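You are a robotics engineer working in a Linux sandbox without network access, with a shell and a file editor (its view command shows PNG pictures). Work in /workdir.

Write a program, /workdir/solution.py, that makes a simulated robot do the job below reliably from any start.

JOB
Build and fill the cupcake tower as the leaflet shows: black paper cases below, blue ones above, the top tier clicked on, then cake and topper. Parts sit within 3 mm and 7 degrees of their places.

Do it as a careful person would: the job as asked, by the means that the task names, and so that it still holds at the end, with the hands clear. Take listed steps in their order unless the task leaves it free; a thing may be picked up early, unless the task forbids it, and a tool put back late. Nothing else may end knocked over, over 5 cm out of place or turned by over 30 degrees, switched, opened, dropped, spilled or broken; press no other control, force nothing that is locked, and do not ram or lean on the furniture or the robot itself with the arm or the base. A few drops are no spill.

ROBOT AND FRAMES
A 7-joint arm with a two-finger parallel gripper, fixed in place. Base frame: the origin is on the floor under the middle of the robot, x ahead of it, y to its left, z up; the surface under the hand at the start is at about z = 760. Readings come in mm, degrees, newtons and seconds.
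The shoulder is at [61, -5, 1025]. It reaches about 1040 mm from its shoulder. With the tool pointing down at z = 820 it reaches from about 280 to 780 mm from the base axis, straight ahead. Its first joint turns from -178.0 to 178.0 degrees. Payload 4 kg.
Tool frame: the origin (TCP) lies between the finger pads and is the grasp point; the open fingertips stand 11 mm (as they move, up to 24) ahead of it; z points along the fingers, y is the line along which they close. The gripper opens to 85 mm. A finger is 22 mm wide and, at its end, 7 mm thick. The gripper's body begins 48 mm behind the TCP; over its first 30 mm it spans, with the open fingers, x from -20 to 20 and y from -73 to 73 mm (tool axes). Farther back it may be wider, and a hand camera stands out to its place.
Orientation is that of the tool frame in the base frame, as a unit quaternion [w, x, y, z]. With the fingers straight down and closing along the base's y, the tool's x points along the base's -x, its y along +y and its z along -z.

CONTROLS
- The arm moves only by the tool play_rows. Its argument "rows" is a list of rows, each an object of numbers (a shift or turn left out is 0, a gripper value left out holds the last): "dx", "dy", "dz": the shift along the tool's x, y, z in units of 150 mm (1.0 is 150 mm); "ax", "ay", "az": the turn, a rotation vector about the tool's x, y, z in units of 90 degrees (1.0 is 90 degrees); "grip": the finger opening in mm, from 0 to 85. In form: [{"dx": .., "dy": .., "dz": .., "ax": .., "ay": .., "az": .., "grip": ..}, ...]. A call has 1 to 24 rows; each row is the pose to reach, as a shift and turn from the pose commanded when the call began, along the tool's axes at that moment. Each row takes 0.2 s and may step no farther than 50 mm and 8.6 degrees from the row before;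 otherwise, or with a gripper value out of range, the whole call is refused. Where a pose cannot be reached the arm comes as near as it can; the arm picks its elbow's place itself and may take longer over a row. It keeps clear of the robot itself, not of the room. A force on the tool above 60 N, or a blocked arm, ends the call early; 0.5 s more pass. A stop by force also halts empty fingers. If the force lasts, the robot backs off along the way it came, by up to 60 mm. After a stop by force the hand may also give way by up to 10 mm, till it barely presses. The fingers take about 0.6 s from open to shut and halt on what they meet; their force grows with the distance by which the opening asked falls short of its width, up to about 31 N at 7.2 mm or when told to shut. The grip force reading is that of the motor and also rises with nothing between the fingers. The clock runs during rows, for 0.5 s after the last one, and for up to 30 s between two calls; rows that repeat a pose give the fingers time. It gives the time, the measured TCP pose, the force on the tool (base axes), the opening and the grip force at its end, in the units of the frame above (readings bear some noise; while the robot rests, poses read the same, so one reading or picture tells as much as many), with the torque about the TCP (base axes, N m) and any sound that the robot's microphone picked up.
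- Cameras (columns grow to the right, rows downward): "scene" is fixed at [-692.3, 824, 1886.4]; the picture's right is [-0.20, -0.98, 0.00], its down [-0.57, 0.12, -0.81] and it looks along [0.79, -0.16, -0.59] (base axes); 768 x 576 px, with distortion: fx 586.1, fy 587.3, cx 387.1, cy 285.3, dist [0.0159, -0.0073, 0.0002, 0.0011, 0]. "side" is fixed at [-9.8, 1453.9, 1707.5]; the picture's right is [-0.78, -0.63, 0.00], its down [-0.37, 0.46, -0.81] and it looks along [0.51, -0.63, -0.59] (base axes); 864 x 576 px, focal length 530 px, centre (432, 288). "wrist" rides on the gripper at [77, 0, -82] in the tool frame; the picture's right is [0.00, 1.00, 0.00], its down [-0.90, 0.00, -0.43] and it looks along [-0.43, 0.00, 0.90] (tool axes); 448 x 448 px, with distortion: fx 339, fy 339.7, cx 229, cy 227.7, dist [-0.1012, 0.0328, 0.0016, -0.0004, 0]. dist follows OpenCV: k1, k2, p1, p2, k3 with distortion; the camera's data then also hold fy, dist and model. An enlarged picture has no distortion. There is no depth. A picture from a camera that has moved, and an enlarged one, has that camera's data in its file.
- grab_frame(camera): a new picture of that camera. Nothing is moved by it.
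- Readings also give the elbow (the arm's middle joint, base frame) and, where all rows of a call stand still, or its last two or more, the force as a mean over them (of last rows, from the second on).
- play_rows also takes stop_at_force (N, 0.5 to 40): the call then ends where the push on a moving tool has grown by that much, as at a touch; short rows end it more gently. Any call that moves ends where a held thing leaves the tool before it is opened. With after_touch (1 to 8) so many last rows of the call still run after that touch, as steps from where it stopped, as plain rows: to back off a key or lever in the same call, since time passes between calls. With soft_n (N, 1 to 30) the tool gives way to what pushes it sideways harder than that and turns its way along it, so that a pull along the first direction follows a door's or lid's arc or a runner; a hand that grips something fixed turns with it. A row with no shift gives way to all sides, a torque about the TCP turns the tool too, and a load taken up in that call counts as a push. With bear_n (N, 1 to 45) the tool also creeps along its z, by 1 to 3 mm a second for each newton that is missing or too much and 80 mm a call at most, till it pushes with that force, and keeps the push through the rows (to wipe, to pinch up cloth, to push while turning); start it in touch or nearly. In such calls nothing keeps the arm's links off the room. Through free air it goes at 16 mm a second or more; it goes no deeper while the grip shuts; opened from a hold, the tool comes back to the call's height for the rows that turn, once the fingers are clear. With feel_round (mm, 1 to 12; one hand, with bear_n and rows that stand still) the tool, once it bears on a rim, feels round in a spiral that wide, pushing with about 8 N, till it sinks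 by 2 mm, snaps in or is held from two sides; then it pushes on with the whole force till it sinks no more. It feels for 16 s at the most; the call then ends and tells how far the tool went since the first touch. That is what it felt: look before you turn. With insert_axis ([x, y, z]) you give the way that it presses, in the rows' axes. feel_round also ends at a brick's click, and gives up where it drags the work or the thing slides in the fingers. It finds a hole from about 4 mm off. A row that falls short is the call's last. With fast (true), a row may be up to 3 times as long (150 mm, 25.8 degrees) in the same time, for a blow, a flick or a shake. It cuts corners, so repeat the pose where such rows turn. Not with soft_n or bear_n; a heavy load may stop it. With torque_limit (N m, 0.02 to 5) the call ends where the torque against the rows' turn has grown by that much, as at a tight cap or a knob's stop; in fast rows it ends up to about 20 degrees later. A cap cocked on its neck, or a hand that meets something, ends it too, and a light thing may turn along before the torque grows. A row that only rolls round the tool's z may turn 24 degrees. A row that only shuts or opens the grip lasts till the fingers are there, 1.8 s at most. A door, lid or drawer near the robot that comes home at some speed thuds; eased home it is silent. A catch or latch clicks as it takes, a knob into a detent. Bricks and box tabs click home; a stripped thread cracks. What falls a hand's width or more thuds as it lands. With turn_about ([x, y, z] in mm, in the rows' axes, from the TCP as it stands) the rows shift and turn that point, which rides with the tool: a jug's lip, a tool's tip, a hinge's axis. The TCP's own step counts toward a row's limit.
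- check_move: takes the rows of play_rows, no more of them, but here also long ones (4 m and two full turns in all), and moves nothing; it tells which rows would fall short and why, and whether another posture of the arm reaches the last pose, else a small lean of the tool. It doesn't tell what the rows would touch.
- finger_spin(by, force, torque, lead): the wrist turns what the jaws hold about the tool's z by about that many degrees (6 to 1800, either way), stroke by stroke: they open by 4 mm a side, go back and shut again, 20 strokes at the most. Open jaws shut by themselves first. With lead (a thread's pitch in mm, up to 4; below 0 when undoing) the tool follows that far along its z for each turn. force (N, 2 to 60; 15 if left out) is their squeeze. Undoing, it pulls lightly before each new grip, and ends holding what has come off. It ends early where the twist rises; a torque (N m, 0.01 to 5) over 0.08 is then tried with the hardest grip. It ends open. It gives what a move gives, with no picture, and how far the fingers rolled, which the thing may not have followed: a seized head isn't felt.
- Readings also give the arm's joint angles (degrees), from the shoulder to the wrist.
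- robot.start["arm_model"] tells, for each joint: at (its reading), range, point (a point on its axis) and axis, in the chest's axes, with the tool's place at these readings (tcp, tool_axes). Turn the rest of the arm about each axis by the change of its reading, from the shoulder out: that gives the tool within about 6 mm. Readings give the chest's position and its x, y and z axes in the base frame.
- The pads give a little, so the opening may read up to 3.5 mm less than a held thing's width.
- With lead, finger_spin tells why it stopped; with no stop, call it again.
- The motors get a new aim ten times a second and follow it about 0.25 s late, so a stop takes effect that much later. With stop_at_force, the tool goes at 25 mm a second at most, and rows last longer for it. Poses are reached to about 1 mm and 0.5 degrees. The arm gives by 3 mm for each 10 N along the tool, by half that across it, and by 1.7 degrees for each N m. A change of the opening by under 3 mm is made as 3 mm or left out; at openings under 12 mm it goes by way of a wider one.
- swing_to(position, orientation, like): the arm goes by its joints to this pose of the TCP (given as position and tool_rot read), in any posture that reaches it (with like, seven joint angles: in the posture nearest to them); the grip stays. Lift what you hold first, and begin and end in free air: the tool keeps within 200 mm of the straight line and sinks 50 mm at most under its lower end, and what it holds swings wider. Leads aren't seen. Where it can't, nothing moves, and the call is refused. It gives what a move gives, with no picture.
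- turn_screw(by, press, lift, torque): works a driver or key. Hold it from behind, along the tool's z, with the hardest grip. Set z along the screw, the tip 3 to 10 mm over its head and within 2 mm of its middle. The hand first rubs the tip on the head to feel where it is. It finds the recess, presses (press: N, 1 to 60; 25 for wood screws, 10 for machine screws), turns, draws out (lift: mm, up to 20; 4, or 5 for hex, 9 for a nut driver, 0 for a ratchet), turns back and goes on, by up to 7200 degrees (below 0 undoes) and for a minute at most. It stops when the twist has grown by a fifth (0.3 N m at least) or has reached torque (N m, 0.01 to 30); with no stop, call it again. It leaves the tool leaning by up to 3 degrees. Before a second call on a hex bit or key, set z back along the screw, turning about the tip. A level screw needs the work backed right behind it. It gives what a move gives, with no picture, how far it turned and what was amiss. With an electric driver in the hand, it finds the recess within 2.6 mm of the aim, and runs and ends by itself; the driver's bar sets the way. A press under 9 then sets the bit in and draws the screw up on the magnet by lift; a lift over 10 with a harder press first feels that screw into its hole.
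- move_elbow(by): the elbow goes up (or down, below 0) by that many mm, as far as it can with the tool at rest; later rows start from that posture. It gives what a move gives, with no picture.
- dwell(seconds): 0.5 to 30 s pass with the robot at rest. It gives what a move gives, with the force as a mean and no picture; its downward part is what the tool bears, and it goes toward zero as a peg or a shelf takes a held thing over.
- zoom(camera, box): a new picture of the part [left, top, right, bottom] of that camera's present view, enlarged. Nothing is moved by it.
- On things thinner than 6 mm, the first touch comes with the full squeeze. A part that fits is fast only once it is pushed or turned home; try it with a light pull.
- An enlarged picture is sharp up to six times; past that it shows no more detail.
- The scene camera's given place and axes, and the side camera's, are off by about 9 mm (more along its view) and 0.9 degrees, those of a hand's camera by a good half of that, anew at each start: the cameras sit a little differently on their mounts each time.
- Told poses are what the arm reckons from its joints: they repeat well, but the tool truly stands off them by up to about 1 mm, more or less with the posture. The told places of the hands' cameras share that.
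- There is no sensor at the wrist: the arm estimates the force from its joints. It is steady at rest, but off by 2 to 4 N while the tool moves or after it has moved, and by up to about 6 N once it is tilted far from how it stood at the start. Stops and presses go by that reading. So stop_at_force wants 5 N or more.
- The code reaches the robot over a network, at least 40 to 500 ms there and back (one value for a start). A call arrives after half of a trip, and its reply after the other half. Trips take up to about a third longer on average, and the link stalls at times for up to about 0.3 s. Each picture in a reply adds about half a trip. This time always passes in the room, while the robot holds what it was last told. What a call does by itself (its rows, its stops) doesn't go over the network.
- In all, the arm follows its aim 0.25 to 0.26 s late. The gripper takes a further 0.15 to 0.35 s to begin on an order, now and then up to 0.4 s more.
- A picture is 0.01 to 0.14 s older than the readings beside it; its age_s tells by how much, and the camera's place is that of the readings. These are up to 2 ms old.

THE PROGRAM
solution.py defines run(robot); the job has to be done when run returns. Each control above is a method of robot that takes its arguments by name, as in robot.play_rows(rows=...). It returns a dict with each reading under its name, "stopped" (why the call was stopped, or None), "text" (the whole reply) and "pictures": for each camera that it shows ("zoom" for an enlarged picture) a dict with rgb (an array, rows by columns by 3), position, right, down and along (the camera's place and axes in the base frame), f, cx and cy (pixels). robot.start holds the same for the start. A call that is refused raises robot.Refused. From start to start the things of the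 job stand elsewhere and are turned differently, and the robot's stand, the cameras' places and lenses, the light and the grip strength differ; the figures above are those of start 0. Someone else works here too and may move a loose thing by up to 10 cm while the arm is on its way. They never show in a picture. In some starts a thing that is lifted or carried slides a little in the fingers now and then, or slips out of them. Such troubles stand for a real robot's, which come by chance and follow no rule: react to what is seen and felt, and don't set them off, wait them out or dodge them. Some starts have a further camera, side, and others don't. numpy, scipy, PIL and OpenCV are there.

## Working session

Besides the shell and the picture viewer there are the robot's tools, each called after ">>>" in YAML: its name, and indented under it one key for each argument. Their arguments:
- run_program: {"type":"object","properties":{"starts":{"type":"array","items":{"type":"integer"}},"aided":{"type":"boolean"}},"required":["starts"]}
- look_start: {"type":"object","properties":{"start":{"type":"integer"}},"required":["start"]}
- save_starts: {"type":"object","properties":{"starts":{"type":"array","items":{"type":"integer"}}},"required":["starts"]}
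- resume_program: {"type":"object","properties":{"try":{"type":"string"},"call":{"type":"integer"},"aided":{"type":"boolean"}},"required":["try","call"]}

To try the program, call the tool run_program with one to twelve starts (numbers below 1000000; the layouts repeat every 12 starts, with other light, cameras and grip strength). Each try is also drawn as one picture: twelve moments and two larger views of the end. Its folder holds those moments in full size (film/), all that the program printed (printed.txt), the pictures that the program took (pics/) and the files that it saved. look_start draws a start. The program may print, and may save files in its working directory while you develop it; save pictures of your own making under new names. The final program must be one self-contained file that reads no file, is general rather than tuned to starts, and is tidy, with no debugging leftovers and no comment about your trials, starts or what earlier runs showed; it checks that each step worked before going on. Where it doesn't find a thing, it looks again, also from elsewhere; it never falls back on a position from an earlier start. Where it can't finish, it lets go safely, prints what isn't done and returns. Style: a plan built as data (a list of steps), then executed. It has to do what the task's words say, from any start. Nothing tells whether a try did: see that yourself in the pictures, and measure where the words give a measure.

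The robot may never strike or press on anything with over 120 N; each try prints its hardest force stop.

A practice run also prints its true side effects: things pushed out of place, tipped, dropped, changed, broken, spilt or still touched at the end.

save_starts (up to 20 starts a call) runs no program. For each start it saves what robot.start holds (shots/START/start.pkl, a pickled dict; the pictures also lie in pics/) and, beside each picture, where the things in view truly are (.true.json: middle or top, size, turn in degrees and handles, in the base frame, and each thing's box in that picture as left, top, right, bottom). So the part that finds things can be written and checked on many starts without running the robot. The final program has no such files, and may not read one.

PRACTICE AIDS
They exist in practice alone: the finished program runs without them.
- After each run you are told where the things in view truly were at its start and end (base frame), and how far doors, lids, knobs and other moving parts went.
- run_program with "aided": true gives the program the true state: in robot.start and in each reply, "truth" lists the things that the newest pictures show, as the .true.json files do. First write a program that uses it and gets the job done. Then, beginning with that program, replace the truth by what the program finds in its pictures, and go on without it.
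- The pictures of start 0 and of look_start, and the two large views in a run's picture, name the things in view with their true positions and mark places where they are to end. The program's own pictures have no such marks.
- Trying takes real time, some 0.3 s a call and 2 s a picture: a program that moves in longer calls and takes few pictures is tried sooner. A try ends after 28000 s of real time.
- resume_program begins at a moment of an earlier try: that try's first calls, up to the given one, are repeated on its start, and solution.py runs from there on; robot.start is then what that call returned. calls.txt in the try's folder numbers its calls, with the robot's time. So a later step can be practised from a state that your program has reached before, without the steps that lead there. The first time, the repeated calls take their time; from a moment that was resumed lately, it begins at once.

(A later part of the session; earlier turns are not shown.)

```bash
cd /workdir && cat src/d_view.py src/e_fit.py src/f_find.py; cat sl.sh tr.sh raw.sh
```

```text
# ---------------------------------------------------------------- pictures

class View:
    """An enlarged (so undistorted) picture with its camera."""

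    def __init__(self, picture, mount=np.eye(4), hidden=(), white=None, blur=4.0):
        self.told = np.eye(4)
        axes = np.array([picture[k] for k in ("right", "down", "along")], float).T
        self.told[:3, :3], self.told[:3, 3] = Rotation.from_matrix(axes).as_matrix(), picture["position"]
        self.camera = self.told @ mount
        self.f, self.centre = picture["f"], np.array([picture["cx"], picture["cy"]]) - .5
        self.rgb = np.ascontiguousarray(picture["rgb"])
        self.white, self.blur = self.palest() if white is None else white, blur
        self.open = np.zeros(self.rgb.shape[:2], np.uint8)
        self.open[3:-3, 3:-3] = 1
        for corners in hidden:
            self.open[self.covered(corners)] = 0

    def covered(self, corners):
        """The pixels on which the convex body with these corners lies."""
        hull = cv2.convexHull(np.int32(np.clip(self.project(corners), -2e4, 2e4)))
        return cv2.fillConvexPoly(np.zeros(self.open.shape, np.uint8), hull, 1) > 0

    def without(self, things, ground=None):
        """A copy in which the things are blanked out; the ground, a thing as well, passes for table in it."""
        view = copy.copy(self)
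        view.open, view.likeness = self.open.copy(), self.likeness.copy()
        for thing in things:
            view.open[self.covered(thing.hull(3))] = 0
        if ground is not None:
            view.likeness[self.covered(ground.hull()), BACKGROUND] = 255
        return view

    @property
    def eye(self):
        return self.camera[:3, 3]

    def project(self, points, camera=None):
        p = apply(inv(self.camera if camera is None else camera), points)
        return self.centre + self.f * p[..., :2] / np.maximum(p[..., 2:], 1.0)

    def rays(self, pixels):
        d = (pixels - self.centre) / self.f
        return unit(np.concatenate([d, np.ones_like(d[..., :1])], -1)) @ self.camera[:3, :3].T

    def index(self, pixels):
        h, w = self.open.shape
        return np.clip(pixels[..., 1] + .5, 0, h - 1).astype(int), np.clip(pixels[..., 0] + .5, 0, w - 1).astype(int)

    def shows(self, pixels):
        return self.open[self.index(pixels)] > 0

    def colours(self, pixels):
        where = [pixels[..., 1], pixels[..., 0]]
        return np.stack([map_coordinates(self.rgb[..., k], where, np.float32, order=1, mode="nearest")
                         for k in range(3)], -1)

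    def palest(self):
        """The colour cast, from the palest pixels that aren't burnt out."""
        rgb = self.rgb[::3, ::3].reshape(-1, 3)
        rgb = rgb[rgb.max(axis=1) < 250]
        white = rgb[rgb.min(axis=1) >= np.percentile(rgb.min(axis=1), 90)].mean(axis=0) + 1
        return white / white.max()

    @cached_property
    def likeness(self):
        """For each pixel and each colour of the shapes, how alike they are (0 to 255); also for cloth and wood."""
        r, g, b = np.moveaxis(cv2.GaussianBlur(self.rgb, (0, 0), .9) / self.white.astype(np.float32) + 12, -1, 0)
        light = np.maximum(np.maximum(r, g), b)
        warm, green = (r - b) / light, (g - (r + b) / 2) / light

        def ramp(value, none, full):
            return np.clip((value - none) / (full - none), 0, 1)

        def near(mask):
            return ramp(cv2.GaussianBlur(mask, (0, 0), self.blur), 0, .12)

        like = {WHITE: ramp(warm, -.3, -.15) * ramp(warm, .33, .2) * ramp(light, 85, 125) * ramp(green, -.15, -.07),
                RED: ramp(green, -.04, -.13) * ramp(warm, .1, .3),
                SKY: ramp(warm, -.65, -.55) * ramp(warm, -.12, -.22) * ramp(green, -.04, -.01) * ramp(light, 80, 115),
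                NAVY: ramp(light, 165, 115) * ramp(warm, .3, .15) * ramp(green, 0, -.04),
                BLACK: ramp(light, 135, 90) * ramp(warm, -.45, -.15),
                FLORAL: ramp(warm, -.72, -.58) * ramp(warm, .12, -.05) * ramp(light, 40, 65),
                TAN: ramp(warm, .17, .3) * ramp(green, -.13, -.06) * ramp(light, 65, 95),
                CLOTH: ramp(warm, -.45, -.6)}
        like[BACKGROUND] = np.maximum(like[CLOTH], like[TAN])
        like[UNKNOWN] = near(ramp(like[BACKGROUND], .5, .2))
        like[TRIM] = near(like[RED]) * near(ramp(light, 125, 85) * (1 - like[RED]) * (1 - like[CLOTH]))
        return np.stack([np.uint8(255 * like.get(colour, 0 * light)) for colour in range(len(PAINT))], -1)


def share(views, points, colour):
    """How much the points look like the colour, as a mean over the views that show them."""
    total, count = np.zeros((2, *points.shape[:-1]))
    for view in views:
        index = view.index(view.project(points))
        total += view.open[index] * (view.likeness[(*index, colour)] / 255)
        count += view.open[index]
    return total / np.maximum(count, 1)


def trace(view, lathes, T, others, pixels):
    """What the model shows at the pixels: distance to the shape, and colour; UNKNOWN where others are in front."""
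    rays = view.rays(pixels)
    depth, colour = cast(lathes, T, view.eye, rays)
    own = np.isfinite(depth)
    nearest = depth
    for other in others:
        d, c = cast(other.kind.lathes, other.pose, view.eye, rays)
        colour, own = np.where(d < nearest, c, colour), own & (d >= nearest)
        nearest = np.minimum(d, nearest)
    return nearest, np.where(view.shows(pixels), colour, UNKNOWN), own


def open_edges(view, lathes, T, others, spacing):
    """The edges of a shape at T that nothing hides: points on the shape, pixels, normals, pixels per mm."""
    eye = apply(inv(T), view.eye)
    rows = [lathe.edges(eye, spacing) for lathe in lathes]
    points = np.vstack([lathe.points(e[:, 0], e[:, 1]) for lathe, e in zip(lathes, rows)])
    onward = np.vstack([lathe.points(e[:, 0] + .01 * (1 - e[:, 2]), e[:, 1] + .01 * e[:, 2])
                        for lathe, e in zip(lathes, rows)])
    pixels = view.project(apply(T, points))
    normals = unit(view.project(apply(T, onward)) - pixels)[:, ::-1] * [1, -1]
    distance = norm(apply(T, points) - view.eye)
    scale = (view.f / distance)[:, None]
    keep = view.shows(pixels) & (trace(view, lathes, T, others, pixels)[0] > distance - 1.5)
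    for other in others:
        keep &= other.distance(apply(T, points)) > -2
    return points[keep], pixels[keep], normals[keep], scale[keep]


def sharpness(views, kind, T):
    """How well a shape's edges show by light and shade alone, as they do on a ground of its own colour."""
    steps = []
    for view in views:
        _, pixels, normals, scale = open_edges(view, kind.lathes, T, (), 1.0)
        lines = pixels[:, None] + np.linspace(-1, 1, 9)[:, None] * (scale * normals)[:, None]
        grey = np.log(view.colours(lines).mean(axis=2) + 20)
        steps.append(np.abs(grey[:, 2:] - grey[:, :-2]).max(axis=1))
    return np.minimum(np.concatenate(steps), .1).mean()


def outline(view, lathes, T, others=(), spacing=2.0):
    """The edges at which a shape at T should show a step in colour: as open_edges, with those steps."""
    points, pixels, normals, scale = open_edges(view, lathes, T, others, spacing)
    (a, far_a), (b, far_b) = ([trace(view, lathes, T, others, pixels + side * gap * scale * normals)[1]
                               for gap in (.06, .8)] for side in (1, -1))
    for side, colours in ((1, (a, far_a)), (-1, (b, far_b))):
        beyond = view.likeness[view.index(pixels + side * (spacing + 1) * scale * normals)]
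        ground = np.select([beyond[:, CLOTH] > 128, beyond[:, WHITE] > 200], [CLOTH, WHITE], BACKGROUND)
        for colour in colours:
            colour[:] = np.where(colour == BACKGROUND, ground, colour)
    near_step, far_step = PAINT[a] - PAINT[b], PAINT[far_a] - PAINT[far_b]
    wood_step = np.subtract(*(PAINT[np.where(colour == BACKGROUND, TAN, colour)] for colour in (a, b)))
    steps = np.stack([unit(near_step + far_step), .7 * unit(wood_step)], 1)     # wood may be brighter than a shaded part
    lit = np.maximum(*(view.colours(pixels + side * scale * normals).max(axis=1) for side in (1, -1))) > 40
    good = lit & (np.max([a, b, far_a, far_b], axis=0) < UNKNOWN) & (np.minimum(norm(near_step), norm(far_step)) > 70)
    good &= (angle_between(near_step, far_step) < 42) & ((np.minimum(a, b) != SKY) | (np.maximum(a, b) != FLORAL))
    return points[good], pixels[good], normals[good], steps[good], scale[good, 0]


def find_edges(view, pixels, normals, steps, scale, reach):
    """Searches across each expected edge; gives the offset (pixels) and the strength of the best step in colour."""
    half = max(reach * np.median(scale), 2.5)
    pitch = max(half / 16, .5)
    offsets = np.arange(-int(half / pitch) - 6, int(half / pitch) + 7) * pitch
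    along = normals[:, ::-1] * [1, -1] * np.maximum(.5 * scale, 1)[:, None]
    lines = pixels[:, None] + offsets[:, None] * normals[:, None]
    patterned = steps[:, 0, 3] != 0
    most = 4 if patterned.any() else 1
    band = np.array([view.colours(lines + k * along[:, None]) for k in range(-most, most + 1)])
    profile = np.dstack([band[most - 1:most + 2].mean(axis=0), 2.5 * band[..., 0].std(axis=0)])
    profile[patterned, :, :3] = band[:, patterned].mean(axis=0)
    width = max(1.0, 1.5 * pitch) / pitch
    slope = gaussian_filter1d(np.einsum("nkc,nsc->snk", profile, steps), width, order=1, mode="nearest").max(axis=0) * width * 2.5
    peaks = (slope >= np.roll(slope, 1, 1)) & (slope >= np.roll(slope, -1, 1)) & (np.abs(offsets) <= half)
    rated = np.where(peaks & view.shows(lines), np.minimum(slope, 90 + .2 * slope), 0) * np.exp(-(offsets / half) ** 2)
    best, n = np.clip(rated.argmax(axis=1), 1, len(offsets) - 2), np.arange(len(pixels))
    low, mid, high = slope[n, best - 1], slope[n, best], slope[n, best + 1]
    shift = np.clip(.5 * (high - low) / np.maximum(2 * mid - low - high, 1e-6), -1, 1)
    return offsets[best] + shift * pitch, np.where(rated[n, best] > 0, mid, 0)


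def match_edges(view, kind, T, others, reach):
    """Points of the shape, the pixels at which they are found, the normals, pixels per mm, and which were found."""
    spacing = np.clip(reach * .6, 2.5 * norm(T[:3, 3] - view.eye) / view.f, kind.size / 8)
    points, pixels, normals, steps, scale = outline(view, kind.lathes, T, others, spacing)
    offset, strength = find_edges(view, pixels, normals, steps, scale, reach) if len(points) else (scale, scale)
    return points, pixels + offset[:, None] * normals, normals, scale, strength > 16


def match_beads(view, kind, T):
    """The same for the beads; each counts as several edge points along both axes of the picture."""
    eye = apply(inv(T), view.eye)
    whole = view.shows(view.project(apply(T, around(kind.beads[:, None], 3, 3)))).all(axis=1)
    beads = kind.beads[whole & (unit(eye - kind.beads)[:, 2] > .55)]
    pixels, scale = view.project(apply(T, beads)), view.f / norm(eye - beads)
    disc = around(np.zeros(3), 3.9, .3)[:, :2] * scale[:, None, None]
    for _ in range(5):
        red = view.likeness[(*view.index(pixels[:, None] + disc), RED)] / 255
        pixels = pixels + np.sum(disc * red[..., None], axis=1) / (red.sum(axis=1)[:, None] + 1)
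    rows = np.repeat(np.arange(len(beads)), 8)
    return beads[rows], pixels[rows], np.eye(2)[np.arange(len(rows)) % 2], scale[rows], red.mean(axis=1)[rows] > .1


def bead_turn(views, kind, T, reach):
    """The turn about its axis with which a shape's beads show best, the shape being up to so far from T."""
    yaws, shifts = np.arange(0, 360, 5), around(np.zeros(3), min(reach, 6), 1.2)
    points = np.array([apply(T @ spin(yaw), kind.beads + shifts[:, None]) for yaw in yaws])
    scores = np.max(share(views, points, RED).mean(axis=2) - .02 * norm(shifts), axis=1)
    scores = gaussian_filter1d(scores, 1, mode="wrap")
    return yaws[scores.argmax()] * (scores.max() > scores[0] + .1)


def nudged(T, frame, change):
    """T shifted and turned by six numbers along the axes, and about the origin, of a frame."""
    return frame @ pose(change[:3], change[3:6]) @ inv(frame) @ T


def fit(views, kind, T, frame, slack, reaches, others=(), mount=None):
    """Moves a shape until its edges meet those in the views.

    slack: how far each of the six numbers of the change is expected to go. With a mount, the camera's place
    on the hand is fitted too. Gives the pose, the share of the expected edges that were met (not a number
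    if the shape is hidden), and the mount.
    """
    slack = np.r_[slack, [8, 8, 12, 1, 1, 1] if mount is not None else []]
    free, change, met = slack > 0, np.zeros(len(slack)), 0.0

    def spread(values):
        full = np.zeros(len(slack))
        full[free] = values * slack[free]
        return full

    def camera(view, change):
        return view.camera if mount is None else view.told @ mount @ pose(change[6:9], change[9:])

    for reach in reaches:
        matches = []
        if kind.beads is not None and 1 < reach < 6:
            T = T @ spin(bead_turn(views, kind, nudged(T, frame, change), reach))
        for view in views:
            view.camera = camera(view, change)
            matches.append((view, *match_edges(view, kind, nudged(T, frame, change), others, reach)))
            if kind.beads is not None and reach < 6:
                matches.append((view, *match_beads(view, kind, nudged(T, frame, change))))
        seen = np.concatenate([[], *(m[-1] for m in matches)]) > 0
        if seen.sum() < 6:
            met = 0.0 if len(seen) > 12 else np.nan
            continue

        def misses(values):
            change = spread(values)
            S = nudged(T, frame, change)
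            return np.concatenate([np.sum((view.project(apply(S, points), camera(view, change)) - found) * normals, 1) / scale
                                   for view, points, found, normals, scale, _ in matches])

        values, noise = change[free] / slack[free], max(reach / 4, .2)
        for _ in range(5):
            miss = misses(values)
            J = np.stack([(misses(values + 1e-3 * e) - miss) * 1e3 for e in np.eye(len(values))], 1)
            weight = seen / (1 + (miss / noise) ** 2) / (3 * noise) ** 2
            values = values - np.linalg.solve(J.T * weight @ J + np.eye(len(values)), J.T * weight @ miss + values)
        change = spread(values)
        tolerance = np.concatenate([.45 + .6 / m[4] for m in matches])
        met = np.mean(seen & (np.abs(misses(values)) < tolerance))
    if mount is not None:
        for view in views:
            view.camera = camera(view, change)
        mount = mount @ pose(change[6:9], change[9:])
    return nudged(T, frame, change), met, mount


# ---------------------------------------------------------------- finding the parts

def rate(views, kind, stance, places, ring=True, samples=17):
    """How well a part fits the colours of the views, from 0 to 1, with its middle over each of the places.

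    stance: its pose with the middle over the origin. ring: the table should show all round it.
    """
    hits, counts = np.zeros((2, len(places), len(PAINT)))
    middles = places + apply(stance, Z * kind.height / 2)
    steps = np.linspace(-1, 1, samples) * (kind.size + 6)
    square = np.stack(np.meshgrid(steps, steps), -1).reshape(-1, 2)
    for view in views:
        pixels = view.project(middles)
        depth = apply(inv(view.camera), middles)[:, 2]
        shown = np.flatnonzero(view.shows(pixels) & (depth > 60) & (view.f * kind.size / depth > 22))
        tiles = np.floor(pixels[shown] / (.2 * view.f)) @ [1, 1000]
        for tile in np.unique(tiles):
            group = shown[tiles == tile]
            model = group[norm(pixels[group] - pixels[group].mean(axis=0)).argmin()]
            offsets = square * view.f / depth[model] * norm(middles[model] - view.eye) / depth[model]
            colour = cast(kind.lathes, pose(places[model]) @ stance, view.eye, view.rays(pixels[model] + offsets))[1]
            near = cv2.dilate(np.uint8(colour != BACKGROUND).reshape(samples, -1), np.ones((1 + 2 * ring,) * 2)).ravel() > 0
            used = near & (colour != UNKNOWN) & (colour != SHADE)
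            index = view.index(pixels[group, None] + offsets[used])
            sort = np.eye(len(PAINT))[colour[used]]
            counts[group] += view.open[index] @ sort
            hits[group] += view.open[index] * (view.likeness[(*index, colour[used])] / 255) @ sort
    weight = counts / (counts + 4 + .06 * counts.sum(axis=1, keepdims=True))
    score = np.exp(np.sum(weight * np.log(.02 + hits / np.maximum(counts, 1)), 1) / np.maximum(weight.sum(axis=1), 1e-6))
    return score * (counts.sum(axis=1) > 25)


def stances(kind, rest=None):
    """The turns of a part that stands upright, or rests in another way, with its middle over the origin."""
    if rest is None:
        return [spin(yaw) for yaw in kind.yaws]
    tilt, height, roll = rest
    ways = [spin(yaw) @ pose(Z * height, Y * tilt) @ spin(roll) for yaw in range(0, 360, 20 if tilt > 45 else 45)]
    return [pose(apply(way, Z * kind.height / 2) * [-1, -1, 0]) @ way for way in ways]


def guesses(views, kind, places, most, rest=None):
    """The likeliest poses of a part over the places."""
    ways = stances(kind, rest)
    places = places[share(views, places + apply(ways[0], Z * kind.height * (.5 if rest else .7)), UNKNOWN) > .6]
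    if not len(places):
        return []
    scores = np.array([rate(views, kind, way, places) for way in ways])
    best, found = scores.max(axis=0), []
    while len(found) < most and best.max() > .42:
        i = best.argmax()
        found.append(pose(places[i]) @ ways[scores[:, i].argmax()])
        best[norm(places - places[i]) < .8 * kind.size] = 0
    return found


def refine(views, kind, T, others, slack=(6, 6, 5, 6, 6, 10), reaches=(9, 5, 2.5, 1.2)):
    """A part's pose, fitted to the nearest views, and how sure that is, from 0 to 1."""
    middle = apply(T, Z * kind.height / 2)
    if len(views) > 2:
        views = sorted((view for view in views if view.shows(view.project(middle))), key=lambda view: norm(view.eye - middle))[:4]
    others = [other for other in others if norm(other.middle - middle) < other.kind.size + kind.size + 40]
    return fit(views, kind, T, placed(T, middle), np.array(slack) * [1, 1, 1, 1, 1, kind.shows_turn], reaches, others)[:2]


def overlap(a, b):
    return min(a.distance(b.hull()).min(), b.distance(a.hull()).min()) < -12 or norm(a.middle - b.middle) < 20


def find(grounds, wanted, known, earlier=()):
    """Looks for so many parts of each kind; gives the sure finds, and the best doubtful ones for those still missing.

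    grounds: (views, places) of the table and of other tops. A part is first sought where it was earlier.
    """
    found, maybe = [], []

    def missing():
        return wanted - Counter(thing.kind for thing in found)

    def consider(views, kind, poses):
        swung = [nudged(T, pose(Thing(kind, T).middle), np.r_[0, 0, 0, Z * turn])
                 for T in poses if tilt_of(T) > 45 and kind.soft for turn in (25, -25)]
        for T in poses + swung + [twin for T in poses for twin in kind.twins_of(T)]:
            T, met = refine(views, kind, T, known + found)
            alike = rate(views, kind, T, np.zeros((1, 3)))[0]
            if alike > .55 and met > 0:
                maybe.append((met * alike ** 2, met, Thing(kind, T)))

    def accept(needed):
        for _, met, thing in sorted(maybe, key=lambda entry: -entry[0]):
            if met > needed and missing()[thing.kind] and not any(overlap(thing, other) for other in known + found):
                found.append(thing)

    for thing in earlier:
        consider(grounds[0][0], thing.kind, [thing.pose])
    accept(.58)
    for (views, places), upright in itertools.product(grounds, (True, False)):
        for thing in known + found:
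            places = places[thing.distance(places + Z * 15) > 5]
        for kind, count in missing().items():
            for rest in [None] if upright else kind.rests:
                consider(views, kind, guesses(views, kind, places, count + 5, rest))
        accept(.62 if upright else .55)
    sure = len(found)
    accept(.35)
    return found[:sure], found[sure:]


def peg_scores(views, T, yaws):
    """How strongly the edges of a square peg that stands at T show, for each turn of it."""
    half, top = PEG_SIDE / 2, PEG_HEIGHT
    s = np.linspace(-.8, .8, 9)[:, None]
    # each edge: its middle, half its length, and the normals of the two faces that meet there
    edges = [((half - 1.5, 0, top), Y * (half - 1.5), Z, X + Z), ((half, 0, top - 1.5), Y * half, X + Z, X),
             ((half, 0, 0), Y * half, X, X), ((half, half, top / 2 - .8), Z * (top / 2 - .8), X, Y)]
    scores = np.zeros(len(yaws))
    for view in views:
        scale = view.f / norm(view.eye - T[:3, 3])
        grey = np.log(cv2.GaussianBlur(view.rgb.mean(axis=2), (0, 0), max(.15 * scale, .7)) + 20)
        for i, yaw in enumerate(yaws):
            for side in range(4):
                S = T @ spin(yaw + 90 * side)
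                eye = apply(inv(S), view.eye)
                for middle, run, *faces in edges:
                    line = view.project(apply(S, middle + s * run))
                    if max(unit(eye - middle) @ face for face in faces) > .05 and view.shows(line).all():
                        normal = unit(line[-1] - line[0])[::-1] * [1, -1]
                        band = line[:, None] + np.linspace(-.75, .75, 7)[:, None] * scale * normal
                        profile = map_coordinates(grey, [band[..., 1], band[..., 0]], order=1)
                        step = np.abs(np.median(profile[:, 2:] - profile[:, :-2], axis=0)).max()
                        scores[i] += np.sqrt(step) * norm(line[-1] - line[0]) / scale
    return scores


def leaflet_foot(views, centre):
    """The table's frame, from the straight edge between cloth and paper behind the bottom tier; and how clear that is."""
    def step(along, normal, at):
        points = at + along
        return share(views, points - 4 * normal, CLOTH) * share(views, points + 4 * normal, WHITE)

    angles, distances = bearing(centre) + np.arange(-80, 80), np.arange(110, 300, 2.0)
    normals = heading(angles)[:, None, None]
    scores = step(np.cross(normals, Z) * np.arange(-130, 131, 10)[:, None], normals,
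                  centre + normals * distances[:, None, None]).mean(axis=2)
    i, j = np.unravel_index(gaussian_filter1d(scores, 1).argmax(), scores.shape)
    table = pose(centre + heading(angles[i]) * distances[j], Z * (angles[i] - 90))
    aside = np.arange(-360, 361, 4.0)
    paper = step(aside[:, None] * table[:3, 0], table[:3, 1], table[:3, 3]) - .3
    middle = aside[np.convolve(paper, np.ones(int(LEAFLET_WIDTH / 4)), "same").argmax()]
    return table @ pose(X * middle), scores[i, j]


#!/bin/bash
# short log: sl.sh RUN [from-step]
f=$(ls -d /workdir/runs/$1*)/log.txt
sed -n "/=== step ${2:-1} /,\$p" $f | grep -v '^  #' | grep -v '^merits' | sed -E 's/^measure /m /; s/ rate 0.00//; s/ +/ /g' | cut -c1-150
#!/bin/bash
# troubles and oddities of a run: tr.sh RUN
for d in /workdir/runs/$1*; do echo "## $(basename $d): $(cat $d/printed.txt | tail -1)"
awk '/^=== step/{s=$3; c=$NF} /TROUBLE|FAILED|DROP/{print "  s" s "@" c, $0} /^judge/{n[s]++; if(n[s]>1) print "  s" s, "again", $0} /^dragged/{printf "  s%s dragged %.1f\n", s, $2}' $d/log.txt | cut -c1-130 | uniq -c | sed -E 's/^ +1 //; s/^ +//'
done
#!/bin/bash
# raw.sh RUN 'from-regex' N : compact raw log
f=$(ls -d /workdir/runs/$1*)/log.txt
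sed -n "/$2/,\$p" $f | sed -E 's/j \[[^]]*\] //; s/\[.mean force: [^]]*\]//; s/: the force on.*/ FORCE/; s/; the commanded.*//; s/ +/ /g; s/ rate 0.00//; s/.stop_at_force.: //; s/ play / /' | grep -v '^load -\?[2468]0' | cut -c1-120 | head -$3
```

```bash
cd /workdir && cp -r src src_bak6 && ./raw.sh 040_start64 '=== step 1 ' 70; echo; grep -h -A14 '^short' runs/039_start*/log.txt | grep -E '^(short|twist)' | head -0; for d in runs/039* runs/036* runs/034*; do awk '/^=== step/{s=$3} /^short/&&(s==1||s==8){printf "s%s:%.1f ", s,$2} /^twist/&&(s==1||s==8){printf "(tw %s %.1f) ", $2,$3} END{print ""}' $d/log.txt; done
```

```text
=== step 1 red banded pillar call 37
merits [43.6]
 #38 4 g=52.0 99.0 [26.4, 662.3, 1043.2] F [1.1, -0.4, 1.5] o 52.1 0.1 ']
 #39 22 104.3 [218.5, 483.4, 986.7] F [-0.5, 0.5, 1.8] o 52.5 0.0 
 #40 22 109.5 [409.8, 304.2, 929.6] F [0.1, 1.0, 0.6] o 52.1 0.2 
 #41 9 112.1 [488.1, 232.0, 906.7] F [1.0, 1.8, 1.9] o 52.1 0.1 
 #42 pic 18 hover [147, 125, 337, 315]
measure anded pillar [487.5 230.8 768.9] y-0.0 t0.3 d [-0.1 -0.7 0.3] [ 0.2 -0.2 -0. ] met 1.00 rate 1.00
 #43 2 113.9 [487.7, 230.3, 887.6] F [0.7, -0.8, 0.3] o 52.1 0.1 
 #44 5 {7} 116.9 [487.2, 231.0, 832.2] F [-0.3, 0.2, 1.1] o 52.5 0.0 
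 #45 4 g=0.0 118.9 [487.2, 231.2, 832.4] F [-0.1, -0.1, 1.0] o 30.8 41.8 ']
 #46 4 120.5 [487.7, 231.4, 860.4] F [1.6, -0.2, 0.3] o 30.8 41.4 
 #47 3 122.1 [487.5, 231.4, 913.7] F [0.5, 0.1, 0.1] o 30.8 41.7 
 #48 move 0 {'by': 200} 124.1 [487.6, 230.7, 913.1] F [0.9, 0.1, 1.5] o 30.8 42.0 ['out of reach, approached as far as t
 #49 11 127.2 [463.8, 450.1, 914.2] F [0.1, -0.1, -0.1] o 30.8 41.9 
 #50 1 128.2 [464.1, 449.7, 896.9] F [0.5, -0.5, 0.9] o 30.8 42.1 
 #51 pic 19 load [81, 116, 413, 448]
load anded pillar [ 0.4 0.6 64.7] y-104.8 t179.5 d [-0.1 0.4 1.3] [-0.2 -0.3 -0. ] met 0.96
peg yaw 3.0
 #52 pic 20 base [0, 0, 448, 448]
measure bottom tier [463.9 449.2 759.9] y-46.3 t0.2 d [-0. 0.1 0.2] [ 0.2 0. -0. ] met 0.77 rate 0.88
 #53 2 {8} 131.3 [463.9, 449.9, 875.9] F [1.6, -0.9, 1.6] o 30.8 42.2 
 #54 2 {6} 132.9 [463.8, 449.8, 869.7] F [0.3, -0.8, 0.4] o 30.8 41.7 stopped in row 2 FORCE
 #55 1 {6} 134.2 [463.7, 449.9, 869.0] F [0.2, -0.4, -1.0] o 30.8 42.0 stopped in row 1 FORCE
short 8.380787076049955
 #56 5 {'bear_n': 5, 'insert_axis': [-0.0033883778241060964, 0.0021217318686323292, 0.9999920085428678]} 136.1 [462.9, 4
twist 8 4.683253310009718
 #57 1 {6} 137.3 [463.3, 450.0, 865.0] F [0.4, 0.6, 0.3] o 30.4 42.1 stopped in row 1 FORCE
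short 4.384402209767245
 #58 5 {'bear_n': 5, 'insert_axis': [-0.009620533413137379, 0.0074546122410579525, 0.9999259343037274]} 139.2 [464.9, 45
twist 16 4.18040086516055
 #59 1 {6} 140.6 [465.1, 449.8, 864.6] F [-0.2, -0.5, 1.5] o 30.8 42.1 stopped in row 1 FORCE
short 3.9779717139873583
 #60 5 {'bear_n': 5, 'insert_axis': [0.0003020836771785197, 0.015230218770599326, 0.9998839678590968]} 142.3 [463.6, 450
twist 24 3.7814777781311477
 #61 1 {6} 143.6 [463.6, 450.4, 864.2] F [2.0, 0.6, 1.3] o 30.8 41.7 stopped in row 1 FORCE
short 3.5846334924101484
 #62 5 {'bear_n': 5, 'insert_axis': [-0.009891040569064775, 0.007883235326173453, 0.9999200077592478]} 145.4 [463.2, 449
twist 32 3.18101053060127
 #63 1 {6} 146.8 [463.2, 449.9, 863.5] F [1.1, 0.6, 1.7] o 30.8 41.7 stopped in row 1 FORCE
short 2.8803931051716063
 #64 4 g=44.0 148.8 [463.2, 449.9, 863.4] F [1.0, -0.6, 1.1] o 44.4 0.1 ']
 #65 7 151.0 [461.9, 449.3, 938.7] F [2.6, 0.3, -0.3] o 44.4 0.2 
 #66 pic 21 after [147, 123, 333, 309]
 #67 12 154.9 [468.5, 351.0, 979.9] F [1.6, -0.5, 0.0] o 44.1 0.0 
 #68 4 g=85.0 157.0 [468.6, 351.2, 980.3] F [1.6, -0.2, 0.0] o 85.0 0.1 ']
 #69 pic 22 after [171, 169, 303, 301]
measure anded pillar [464.7 449.4 795.7] y43.7 t0.8 d [ 0.8 0.2 -0.2] [ 0.8 -0. 0. ] met 0.88 rate 1.01
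judge [ 0.7 -0.1 -0.2] turn 0.8
=== step 8 middle tier call 69
merits [38.1]
 #70 4 g=52.0 160.0 [468.6, 351.2, 980.3] F [1.6, -0.4, 0.2] o 52.5 0.0 ']
 #71 7 162.3 [633.2, 268.6, 879.4] F [0.8, 0.5, 1.3] o 52.5 0.0 
 #72 pic 23 hover [67, 52, 419, 404]
measure middle tier [632.3 268.7 768.5] y47.4 t0.2 d [-0.2 -0.2 -0.1] [ 0.2 -0.2 -0.1] met 0.84 rate 0.97
 #73 2 164.2 [632.3, 269.1, 859.9] F [1.6, -0.7, 0.7] o 52.5 0.1 
 #74 5 {7} 167.2 [632.2, 269.2, 804.6] F [1.0, -0.5, 1.5] o 52.5 0.0 
 #75 4 g=0.0 169.2 [632.3, 269.0, 804.6] F [0.6, -0.1, 3.9] o 31.8 41.7 ']
 #76 4 170.7 [632.7, 268.9, 832.5] F [1.1, -0.3, -0.8] o 31.8 41.7 
 #77 5 172.7 [631.9, 268.3, 930.4] F [1.4, -1.2, -0.6] o 31.8 42.0 
 #78 13 176.0 [463.8, 450.0, 931.3] F [0.3, -0.7, -1.0] o 31.8 41.6 
 #79 pic 24 load [0, 0, 448, 448]
load middle tier [ 0.7 -0.6 36.2] y-135.3 t179.8 d [ 0.3 -0.6 0.1] [-0.1 -0.1 -0.1] met 0.83
 #80 pic 25 base [0, 0, 448, 448]
measure bottom tier [464.7 448.7 759.9] y-46.7 t0.2 d [ 0.8 -0.4 0. ] [-0. -0. -0.4] met 0.00 rate 0.21
TROUBLE the tower isn't where it was
 #81 pic 26 load [0, 0, 448, 448]
load middle tier [ 0.8 -0.6 36.1] y-135.3 t179.8 d [ 0.1 -0. -0.1] [-0. -0. -0.] met 0.84
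 #82 13 181.9 [631.3, 270.0, 930.8] F [-0.5, -0.1, -0.8] o 31.8 41.6 
 #83 6 183.9 [631.8, 269.0, 830.0] F [1.1, -0.8, 0.8] o 31.8 41.6 

s1:0.5 s8:0.6 
s1:-0.5 s8:0.1 
s1:-0.3 s8:0.6 
s1:0.1 s8:-0.2 
s1:-0.9 s8:0.3 
s1:-0.2 s8:0.8 
s1:1.1 s8:0.4 
s1:0.0 s8:0.3 
s1:-0.3 s8:-0.3 
s1:-0.7 s8:-0.3 
s1:-0.4 s8:0.3 
s1:-0.2 s8:0.0 
s1:0.1 s8:0.8 
s1:0.1 s8:-0.5 
s1:0.3 s1:0.1 s8:0.7 
s1:-0.7 s8:0.3 
s1:-0.0 s8:0.1 
s1:-0.7 s8:0.7 
s1:-0.2 s8:0.2 
s1:-0.2 s8:-0.3 
s1:-0.4 s8:0.0 

s1:-1.1 s8:-0.2 
s1:0.4 s8:-0.3 
s1:0.0 
s1:-0.2 s8:-0.5 
s1:-0.3 s8:0.3 
s1:-0.0 s8:-0.0 
s1:7.9 s1:16.4 (tw 8 16.5) (tw 16 16.5) (tw 24 16.5) (tw 32 16.2) (tw 40 16.3) (tw 48 16.4) (tw 56 16.4) (tw 64 16.4) (tw 72 16.4) (tw 80 16.4) (tw 88 16.4) (tw 96 16.4) (tw 104 16.4) s1:16.1 (tw -8 15.9) (tw -16 16.0) (tw -24 16.0) (tw -32 16.0) (tw -40 16.1) (tw -48 16.0) (tw -56 16.1) (tw -64 16.0) (tw -72 16.1) (tw -80 16.2) (tw -88 16.2) (tw -96 16.1) (tw -104 16.0) s1:16.8 (tw 8 16.7) (tw 16 16.6) (tw 24 16.6) (tw 32 16.6) (tw 40 16.6) (tw 48 16.6) (tw 56 16.7) (tw 64 16.8) (tw 72 16.8) (tw 80 16.8) (tw 88 16.8) (tw 96 16.8) (tw 104 16.8) s1:16.9 (tw -8 16.8) (tw -16 17.1) (tw -24 17.1) (tw -32 17.0) (tw -40 16.9) (tw -48 17.0) (tw -56 17.0) (tw -64 17.0) (tw -72 17.0) (tw -80 17.0) (tw -88 17.1) (tw -96 17.1) (tw -104 17.1) s1:4.7 s1:18.8 (tw 8 18.6) (tw 16 18.6) (tw 24 18.6) (tw 32 18.6) (tw 40 18.6) (tw 48 18.6) (tw 56 18.7) (tw 64 18.7) (tw 72 18.7) (tw 80 18.7) (tw 88 18.7) (tw 96 18.7) (tw 104 18.7) s1:18.8 (tw 8 18.7) (tw 16 18.7) (tw 24 18.7) (tw 32 18.8) (tw 40 18.7) (tw 48 18.7) (tw 56 18.7) (tw 64 18.8) (tw 72 18.8) (tw 80 18.7) (tw 88 18.7) (tw 96 18.7) (tw 104 18.7) s1:17.9 (tw -8 17.9) (tw -16 17.9) (tw -24 17.7) (tw -32 17.9) (tw -40 17.9) (tw -48 17.9) (tw -56 17.7) (tw -64 17.8) (tw -72 17.9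) (tw -80 17.7) (tw -88 17.7) (tw -96 17.8) (tw -104 17.7) s1:17.8 (tw 8 17.7) (tw 16 17.7) (tw 24 17.8) (tw 32 17.7) (tw 40 17.8) (tw 48 17.9) (tw 56 17.9) (tw 64 17.9) (tw 72 17.9) (tw 80 17.9) (tw 88 17.9) (tw 96 17.9) (tw 104 17.9) s1:-0.6 s1:18.7 (tw -8 18.5) (tw -16 18.5) (tw -24 18.7) (tw -32 18.6) (tw -40 18.7) (tw -48 18.8) (tw -56 18.8) (tw -64 18.8) (tw -72 18.8) (tw -80 18.7) (tw -88 18.8) (tw -96 18.7) (tw -104 18.8) s1:18.0 (tw -8 18.1) (tw -16 18.1) (tw -24 18.1) (tw -32 18.1) (tw -40 18.0) (tw -48 18.0) (tw -56 18.0) (tw -64 18.0) (tw -72 18.1) (tw -80 18.1) (tw -88 18.1) (tw -96 18.0) (tw -104 18.0) s1:17.4 (tw 8 17.4) (tw 16 17.5) (tw 24 17.4) (tw 32 17.4) (tw 40 17.4) (tw 48 17.5) (tw 56 17.5) (tw 64 17.5) (tw 72 17.4) (tw 80 17.5) (tw 88 17.6) (tw 96 17.4) (tw 104 17.4) s1:17.5 (tw 8 17.5) (tw 16 17.6) (tw 24 17.6) (tw 32 17.5) (tw 40 17.6) (tw 48 17.6) (tw 56 17.4) (tw 64 17.6) (tw 72 17.6) (tw 80 17.7) (tw 88 17.7) (tw 96 17.5) (tw 104 17.5) s1:-1.3 s1:20.6 (tw 8 20.7) (tw 16 20.6) (tw 24 20.6) (tw 32 20.6) (tw 40 20.4) (tw 48 20.4) (tw 56 20.4) (tw 64 20.4) (tw 72 20.4) (tw 80 20.8) (tw 88 20.8) (tw 96 20.8) (tw 104 20.6) s1:19.6 (tw 8 19.6) (tw 16 19.6) (tw 24 19.4) (tw 32 19.4) (tw 40 19.5) (tw 48 19.5) (tw 56 19.5) (tw 64 19.6) (tw 72 19.6) (tw 80 19.6) (tw 88 19.5) (tw 96 19.4) (tw 104 19.5) s1:18.3 (tw -8 18.2) (tw -16 18.5) (tw -24 18.4) (tw -32 18.4) (tw -40 18.2) (tw -48 18.2) (tw -56 18.3) (tw -64 18.3) (tw -72 18.4) (tw -80 18.1) (tw -88 18.2) (tw -96 18.1) (tw -104 18.1) s1:18.0 (tw -8 17.9) (tw -16 17.9) (tw -24 18.0) (tw -32 17.8) (tw -40 17.8) (tw -48 17.9) (tw -56 17.8) (tw -64 17.8) (tw -72 17.9) (tw -80 17.8) (tw -88 17.8) (tw -96 17.8) (tw -104 17.7) s1:-1.1 s1:18.5 (tw -8 18.3) (tw -16 18.4) (tw -24 18.4) (tw -32 18.4) (tw -40 18.4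) (tw -48 18.4) (tw -56 18.4) (tw -64 18.4) (tw -72 18.4) (tw -80 18.4) (tw -88 18.4) (tw -96 18.4) (tw -104 18.4) s1:18.7 (tw -8 18.6) (tw -16 18.8) (tw -24 18.7) (tw -32 18.8) (tw -40 18.6) (tw -48 18.6) (tw -56 18.8) (tw -64 18.8) (tw -72 18.8) (tw -80 18.7) (tw -88 18.7) (tw -96 18.7) (tw -104 18.8) s1:17.5 (tw 8 17.4) (tw 16 17.4) (tw 24 17.5) (tw 32 17.4) (tw 40 17.3) (tw 48 17.5) (tw 56 17.5) (tw 64 17.5) (tw 72 17.3) (tw 80 17.3) (tw 88 17.3) (tw 96 17.4) (tw 104 17.4) s1:17.4 (tw -8 17.6) (tw -16 17.6) (tw -24 17.5) (tw -32 17.5) (tw -40 17.4) (tw -48 17.4) (tw -56 17.4) (tw -64 17.4) (tw -72 17.4) (tw -80 17.4) (tw -88 17.5) (tw -96 17.5) (tw -104 17.4) s1:-0.6 
s1:-0.2 s8:0.7 
s1:-0.4 s8:0.3 
s1:-0.7 s8:-0.6 
s1:0.8 s1:0.2 s8:0.1 
s1:-0.4 s8:-0.2 
```

```bash
cd /workdir && for d in runs/040* runs/039* runs/036* runs/034* runs/032*; do awk '/^=== step/{s=$3} /^short/&&(s==9){printf "[%.1f] ", $2} /^twist/&&(s==9){printf "%s:%.1f ", $2,$3} /^dragged/{printf "D%.1f ", $2} END{print ""}' $d/log.txt; done
```

```text
[11.4] 8:11.5 16:11.8 24:12.0 32:11.8 40:11.8 48:11.7 56:11.4 64:11.1 72:10.6 80:3.8 [0.4] D4.9 D3.5 D0.5 
[11.9] 8:11.0 16:10.7 24:10.1 32:6.0 [0.0] D0.0 
[9.9] -8:9.5 [9.6] -16:9.9 [10.3] -24:10.2 -32:10.4 -40:10.5 -48:10.3 -56:10.5 -64:10.2 -72:9.5 [9.5] -80:7.4 [-1.0] D-5.5 D-0.6 

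[10.7] 8:5.6 [0.2] D-1.1 
[10.8] -8:10.3 -16:5.0 [0.1] D0.3 
[11.4] 8:11.5 16:11.6 24:11.5 32:6.3 [-0.5] D1.8 D0.4 
[-0.2] [11.8] 8:11.9 16:12.1 24:12.3 32:12.3 40:12.3 48:12.0 56:11.7 64:11.2 72:10.7 80:1.8 [0.7] D6.3 D3.2 D0.8 
[12.2] 8:12.3 16:12.0 24:11.6 32:11.1 40:6.6 [0.6] D0.4 
[11.4] 8:11.3 16:11.1 24:10.8 32:10.7 40:9.8 [-0.2] D-1.2 
[11.5] 8:11.4 16:11.4 24:11.4 32:11.3 40:10.9 48:10.2 56:7.1 [-0.1] D0.5 
[12.4] 8:12.3 16:12.3 24:12.3 32:12.5 40:12.7 48:12.6 56:4.7 [0.6] D3.0 D2.2 D0.6 
[11.9] 8:11.7 16:11.3 24:10.9 32:5.2 [0.6] D-0.6 
[11.7] 8:11.2 16:10.7 24:9.9 [0.1] D-2.2 D-1.4 D-0.5 
[12.0] 8:11.4 16:11.1 24:10.2 32:0.3 [0.3] D-1.0 
[11.7] 8:11.5 16:11.4 24:11.1 32:10.7 40:9.9 [8.9] 48:4.4 [-0.1] D-0.3 
[12.2] 8:11.9 16:11.7 24:11.4 32:10.9 40:6.7 [0.4] D0.3 
[13.1] -8:12.9 -16:13.0 -24:13.0 -32:13.1 -40:12.9 -48:8.2 [1.4] D-3.7 D-2.5 D0.4 
[11.4] -8:11.3 -16:11.1 -24:10.7 -32:10.2 -40:9.7 [10.0] -48:0.4 [-0.4] D-0.8 
[11.7] -8:11.5 -16:11.3 -24:11.3 -32:10.9 -40:10.2 -48:4.9 [0.1] D-0.3 
[11.5] 8:11.5 16:11.7 24:11.9 32:12.0 40:12.1 48:12.0 56:11.7 64:11.2 72:10.7 80:7.7 [0.4] D6.1 D1.2 D0.0 
[12.4] -8:11.5 -16:11.1 -24:10.5 -32:3.0 [0.1] D0.1 
[11.3] -8:11.5 -16:11.7 -24:11.7 -32:11.5 -40:11.3 -48:10.9 -56:10.2 -64:4.4 [0.2] D-2.5 D-2.4 D-1.3 D0.6 
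[1.3] [11.2] 8:11.1 16:10.8 24:10.1 32:3.0 [-0.3] D-0.3 
[12.3] 8:12.1 16:11.9 24:11.7 32:11.2 40:7.0 [0.6] D0.3 

[11.6] 8:11.6 16:11.4 24:11.2 32:10.6 40:7.4 [0.2] D0.2 
[12.1] -8:12.2 -16:12.1 -24:12.0 -32:12.4 -40:7.2 [0.2] D-1.4 D-0.2 

[12.5] -8:12.4 -16:12.2 -24:12.3 -32:12.4 -40:11.4 -48:10.8 -56:2.2 [0.3] D-1.3 D-0.9 
[10.7] 8:1.2 [0.4] D-1.4 D-1.2 
[11.5] -8:11.0 -16:4.0 [0.4] D0.4 

[0.2] [10.3] -8:2.9 [0.3] D0.1 
[11.9] 8:11.8 16:11.5 24:10.9 32:10.7 40:7.0 [-0.0] D-0.0 
[11.0] 8:10.9 16:10.7 24:10.5 32:9.9 [10.0] 40:9.4 [-1.1] D-1.4 D-1.5 D-1.4 D-1.1 
[-0.2] D-1.2 
[12.0] 8:11.9 16:12.0 24:12.0 32:11.7 40:11.4 48:11.0 56:7.6 [0.2] D1.6 D-0.0 
[11.8] 8:11.6 16:11.4 24:11.1 32:10.7 40:6.1 [-0.1] D0.1 
D-0.0 [11.8] -8:11.7 -16:11.3 -24:11.2 -32:10.9 -40:10.0 -48:5.9 [0.2] D0.5 
[12.0] -8:11.7 -16:11.9 -24:12.0 -32:11.2 -40:10.7 -48:10.1 -56:7.2 [-0.2] D0.5 
[11.3] -8:10.6 -16:3.6 [0.1] D0.0 
[11.8] -8:11.7 -16:11.9 -24:11.8 -32:11.6 -40:11.4 -48:11.1 -56:10.5 -64:7.0 [0.2] D2.2 
[12.2] -8:12.0 -16:12.0 -24:12.0 -32:11.8 -40:10.4 -48:3.6 [0.1] D2.3 
[11.6] 8:11.4 16:11.0 24:10.7 32:10.2 40:9.7 [9.6] 48:3.7 [-0.4] D0.6 
[-0.1] 
[11.2] -8:11.0 -16:10.6 -24:10.0 [10.1] -32:2.2 [-0.4] D0.1 
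```

```bash
cd /workdir && ./sl.sh 040_start1013 0 | grep -vE '^(twist|peg|slide)' | head -90; cat o67.py
```

```text
=== step 0 bottom tier call 0
survey 16 16 0
=== step 1 red banded pillar call 39
m anded pillar [493.2 155.2 767.7] y-0.0 t0.4 d [-1.7 -0.3 0.2] [ 0.1 -0.4 -0. ] met 1.00 rate 1.00
load anded pillar [-0.6 0.7 64.4] y-120.1 t179.3 d [-0.6 0.6 0.4] [-0.4 -0.6 -0. ] met 0.91
load anded pillar [-0.9 0.5 64.6] y-159.1 t179.3 d [-0.3 -0.2 0.2] [ 0.1 -0.1 0. ] met 0.91
m bottom tier [389.1 460. 758.2] y-50.7 t0.1 d [ 0. 0.3 -0.2] [ 0.1 -0.1 0. ] met 0.80 rate 0.86
short 0.1563777380360989
m anded pillar [389.4 460.6 793.8] y129.3 t0.8 d [ 0.3 0.6 -0.4] [ 0.7 -0.2 0. ] met 1.00 rate 1.01
judge [ 0.2 0.3 -0.4] turn 0.8
=== step 8 middle tier call 64
m middle tier [554.5 278. 767.6] y44.8 t0.3 d [-1. 0.4 0.1] [ 0.1 -0.3 0.1] met 0.86 rate 0.96
load middle tier [-1.4 0.2 42.5] y-121.7 t176.3 d [-0.8 0.2 5.7] [-0.4 -3.6 -1.7] met 0.31
load middle tier [-0.5 0.4 43.7] y-123.2 t179.9 d [0. 0.4 6.9] [ 0. 0. -3.1] met 0.85
m bottom tier [389. 459.9 758.2] y-50.7 t0.2 d [-0.1 -0.1 -0.1] [ 0. 0. -0.] met 0.69 rate 0.41
short 0.41160251541566595
m middle tier [390.7 461.7 857.2] y39.2 t0.6 d [1.7 1.8 1. ] [ 0.1 -0.6 -0. ] met 0.62 rate 0.97
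judge [1.5 1.8 1. ] turn 0.6
m middle tier [389.9 460.4 856.3] y39.1 t0.2 d [-0.8 -1.3 -0.9] [-0.1 0.4 -0.2] met 0.61 rate 0.97
m middle tier [389.8 460.1 856.3] y39.1 t0.4 d [-0.2 -0.2 -0. ] [ 0.3 -0.1 0.1] met 0.79 rate 0.85
load middle tier [ 0.3 0.5 36.6] y-120.0 t179.9 d [ 0.2 0.5 -0.2] [-0. 0.1 -0. ] met 0.84
m bottom tier [388.8 459.7 758.1] y-50.8 t0.2 d [-0.2 -0.2 -0. ] [ 0. 0. -0.] met 0.70 rate 0.39
short 0.22435649618057596
m middle tier [390.6 461.6 857.1] y39.2 t0.6 d [1.8 1.9 1. ] [ 0.1 -0.6 0. ] met 0.62 rate 0.96
judge [1.7 1.9 1. ] turn 0.6
m middle tier [389.9 460. 856.4] y39.1 t0.3 d [-0.7 -1.6 -0.7] [-0.1 0.3 -0.2] met 0.62 rate 0.97
m middle tier [389.5 460. 856.4] y39.1 t0.3 d [-0.4 0. -0. ] [ 0.3 -0. 0.1] met 0.81 rate 0.83
load middle tier [ 0.5 -0.2 36. ] y-119.9 t179.7 d [ 0.4 -0.2 -0.3] [-0.3 0. 0.1] met 0.84
m bottom tier [389. 460. 758.1] y-50.7 t0.2 d [ 0.2 0.3 -0. ] [0. 0. 0.] met 0.73 rate 0.38
short 0.45776299175713575
m middle tier [390.6 462.3 857.3] y39.3 t0.6 d [1.6 2.3 1.2] [ 0.1 -0.6 -0. ] met 0.60 rate 0.95
judge [1.4 2.3 1.2] turn 0.6
=== step 9 blue banded pillar call 138
m anded pillar [628.2 171.4 767.6] y0.0 t0.6 d [-1.3 0.7 0.1] [-0.4 -0.5 -0. ] met 1.00 rate 0.96
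load anded pillar [-1.3 0.1 64. ] y149.7 t179.4 d [-0.2 0.1 1.5] [ 0.1 -0.6 -0. ] met 0.98
m middle tier [388.9 461.4 856.2] y39.3 t0.2 d [-0.1 1.4 0.1] [ 0. -0.1 -0. ] met 0.72 rate 0.72
short 9.866042529600577
short 9.564167470638722
short 10.261829772779492
short 9.461861674366446
short -1.0340187079119687
m middle tier [388.8 460.6 856.4] y33.8 t0.3 d [-0.1 -0.8 0.2] [-0.1 -0.1 -5.5] met 0.77 rate 0.85
dragged -5.513598347881697
m middle tier [388.5 460.3 856.6] y38.6 t0.4 d [-0.3 -0.4 0.2] [-0.1 -0.1 4.9] met 0.75 rate 0.80
dragged -0.6496793023920873
m anded pillar [388.9 460.6 882. ] y39.3 t0.9 d [ 0. -0.8 1.8] [-0.8 -0.5 -0. ] met 1.00 rate 0.89
judge [0.3 0.6 1.4] turn 0.9
=== step 14 top tier call 177
m top tier [725.9 136.6 766.3] y-45.0 t28.1 d [-0.9 0.6 -3.4] [1.1 1.9 0.3] met 0.69 rate 0.98
m top tier [726.9 137.9 766.2] y-45.0 t28.0 d [ 1. 1.3 -0.1] [ 0.1 -0.3 -0.2] met 1.00 rate 0.98
load top tier [-10.9 0.3 50.1] y47.7 t161.8 d [-0.2 0.2 0.3] [-0.1 -0.3 -0.2] met 1.00
m middle tier [389.3 460.4 856.4] y38.7 t0.3 d [ 0.8 0.1 -0.2] [-0. 0. 0.1] met 0.90 rate 0.43
short 1.302094681363542
m top tier [389.4 460.9 941.9] y-50.7 t0.3 d [ 0.2 0.5 -0.5] [ 0.2 -0.1 0. ] met 0.98 rate 0.96
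judge [ 0.1 0.4 -0.5] turn 0.3
=== step 15 cake call 205
m cake [412.8 225.8 767.5] y-0.0 t0.2 d [ 0.2 -0. 0. ] [ 0.1 -0.2 -0. ] met 1.00 rate 0.95
load cake [-0.3 0. 30. ] y-74.9 t178.9 d [-0.4 0. -0.4] [-0. -1.2 -0.1] met 0.91
m top tier [389.2 460.5 942.4] y-50.7 t0.0 d [-0.1 0.1 0. ] [-0. 0. -0.] met 1.00 rate 0.94
short 0.11236772197617029
load cake [-0.2 0.1 30. ] y-74.8 t179.2 d [0.1 0.1 0.1] [0.2 0.3 0.2] met 0.96
m cake [389.4 460. 963. ] y-5.7 t0.5 d [ 0.2 -0.4 0.6] [ 0.5 -0.1 0. ] met 0.69 rate 0.99
judge [ 0.2 -0.6 0.6] turn 0.5
=== step 16 topper call 228
m topper [606.9 67.3 766.5] y134.8 t2.8 d [ 1. 0.5 -2.3] [-1.7 -1.1 0.4] met 0.64 rate 0.87
m topper [605.3 67.3 767.3] y135.0 t2.7 d [-1.6 0. 0.8] [1.3 0.7 0.2] met 0.98 rate 0.93
load topper [ 0.6 0.1 59.6] y-179.9 t179.0 d [ 0.7 -0. -1.1] [0. 0.9 0. ] met 0.76
load topper [ 1. 0.1 58.9] y-180.0 t179.0 d [ 1.1 -0.1 -1.8] [-0.1 0.9 -0. ] met 0.81
load topper [ 0.4 0.1 59.9] y-179.0 t178.8 d [ 0.5 -0.1 -0.8] [0. 1.1 1. ] met 0.83
m cake [389.3 460.3 962.5] y-5.7 t0.0 d [ 0.2 -0.1 0.1] [-0. 0. 0.] met 0.99 rate 0.99
short -0.9614503348885819
short 0.8433102916927737
m topper [391.1 462.1 988.7] y129.2 t6.1 d [2.2 2.3 1.3] [-0.7 -4.8 -0.1] met 0.70 rate 0.95
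lean back 6.062084542798433
m topper [390. 461.2 988.2] y128.9 t4.7 d [-1.1 -0.9 -0.5] [-0.7 1.3 -0.3] met 0.62 rate 0.94
m topper [389.9 461.1 988.3] y128.8 t4.6 d [-0. -0.1 0. ] [-0.2 0.1 -0.1] met 0.97 rate 0.97
m topper [390.7 461.4 988.3] y132.0 t4.1 d [0.8 0.3 0.1] [-1.1 -6. 3.2] met 0.67 rate 0.93
lean back 4.147602230704802
m topper [389.5 460.4 988. ] y128.5 t3.8 d [-1.2 -1. -0.4] [-0.3 0.5 -3.5] met 0.60 rate 0.93
m topper [389.4 460. 988. ] y128.8 t3.7 d [-0.1 -0.4 0. ] [-0. 0.1 0.3] met 0.99 rate 0.96
m topper [389.4 460.4 989.6] y128.8 t1.5 d [-0. 0.5 1.6] [ 0.2 -0.7 -0. ] met 0.72 rate 0.93
judge [ 0.4 -0.2 2.1] turn 1.6
m topper [389.8 460.5 988.1] y128.0 t2.6 d [ 0.4 0.1 -1.4] [ 1. 0.5 -0.8] met 0.67 rate 0.92
m topper [390. 460.1 988. ] y128.7 t2.4 d [ 0.2 -0.4 -0.1] [-0.1 -0.3 0.7] met 0.88 rate 0.95
load topper [ 8.5 0.1 59.1] y179.6 t170.2 d [-0.4 -0. -0.1] [ 0.1 -0.3 -0.4] met 0.85
m cake [389.2 460.2 962.4] y-5.7 t0.0 d [-0.1 -0.1 -0.1] [ 0. -0. -0.] met 1.00 rate 0.99
short -1.6639596634739746
short 1.8476249036383479
m topper [390.7 461.6 989.1] y129.2 t4.5 d [1.9 2. 1.7] [-0.2 -3.1 -0.1] met 0.71 rate 0.90
lean back 4.486622328748539
from off import *
import re
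for d in sorted(sum((glob.glob(f'runs/{r}*') for r in sys.argv[1:]),[])):
    L=pickle.load(open(d+'/log.pkl','rb')); txt=open(d+'/log.txt').read()
    if '=== step 16' not in txt: continue
    pic=None; base=None
    for l in txt[txt.index('=== step 16'):].split('\n'):
        m=re.match(r'  #\d+ pic (\d+)',l)
        if m: pic=int(m.group(1))
        if l.startswith('measure cake'): base=l.split(']')[0].split('[')[1]
        if l.startswith('measure topper'): est=l.split(' d ')[0].split('topper')[1]
        if l.startswith('judge'):
            T={t['name']:t for t in L[pic]['truth']}; t,c=T.get('life ring topper'),T.get('little iced cake')
            print(d[-4:],l[6:],'| true',np.subtract(t['centre'],c['centre'])[:2] if c else None,'tilt',t['tilt'],'cake',c and c['centre'][:2],'| est cake',base,est)
```

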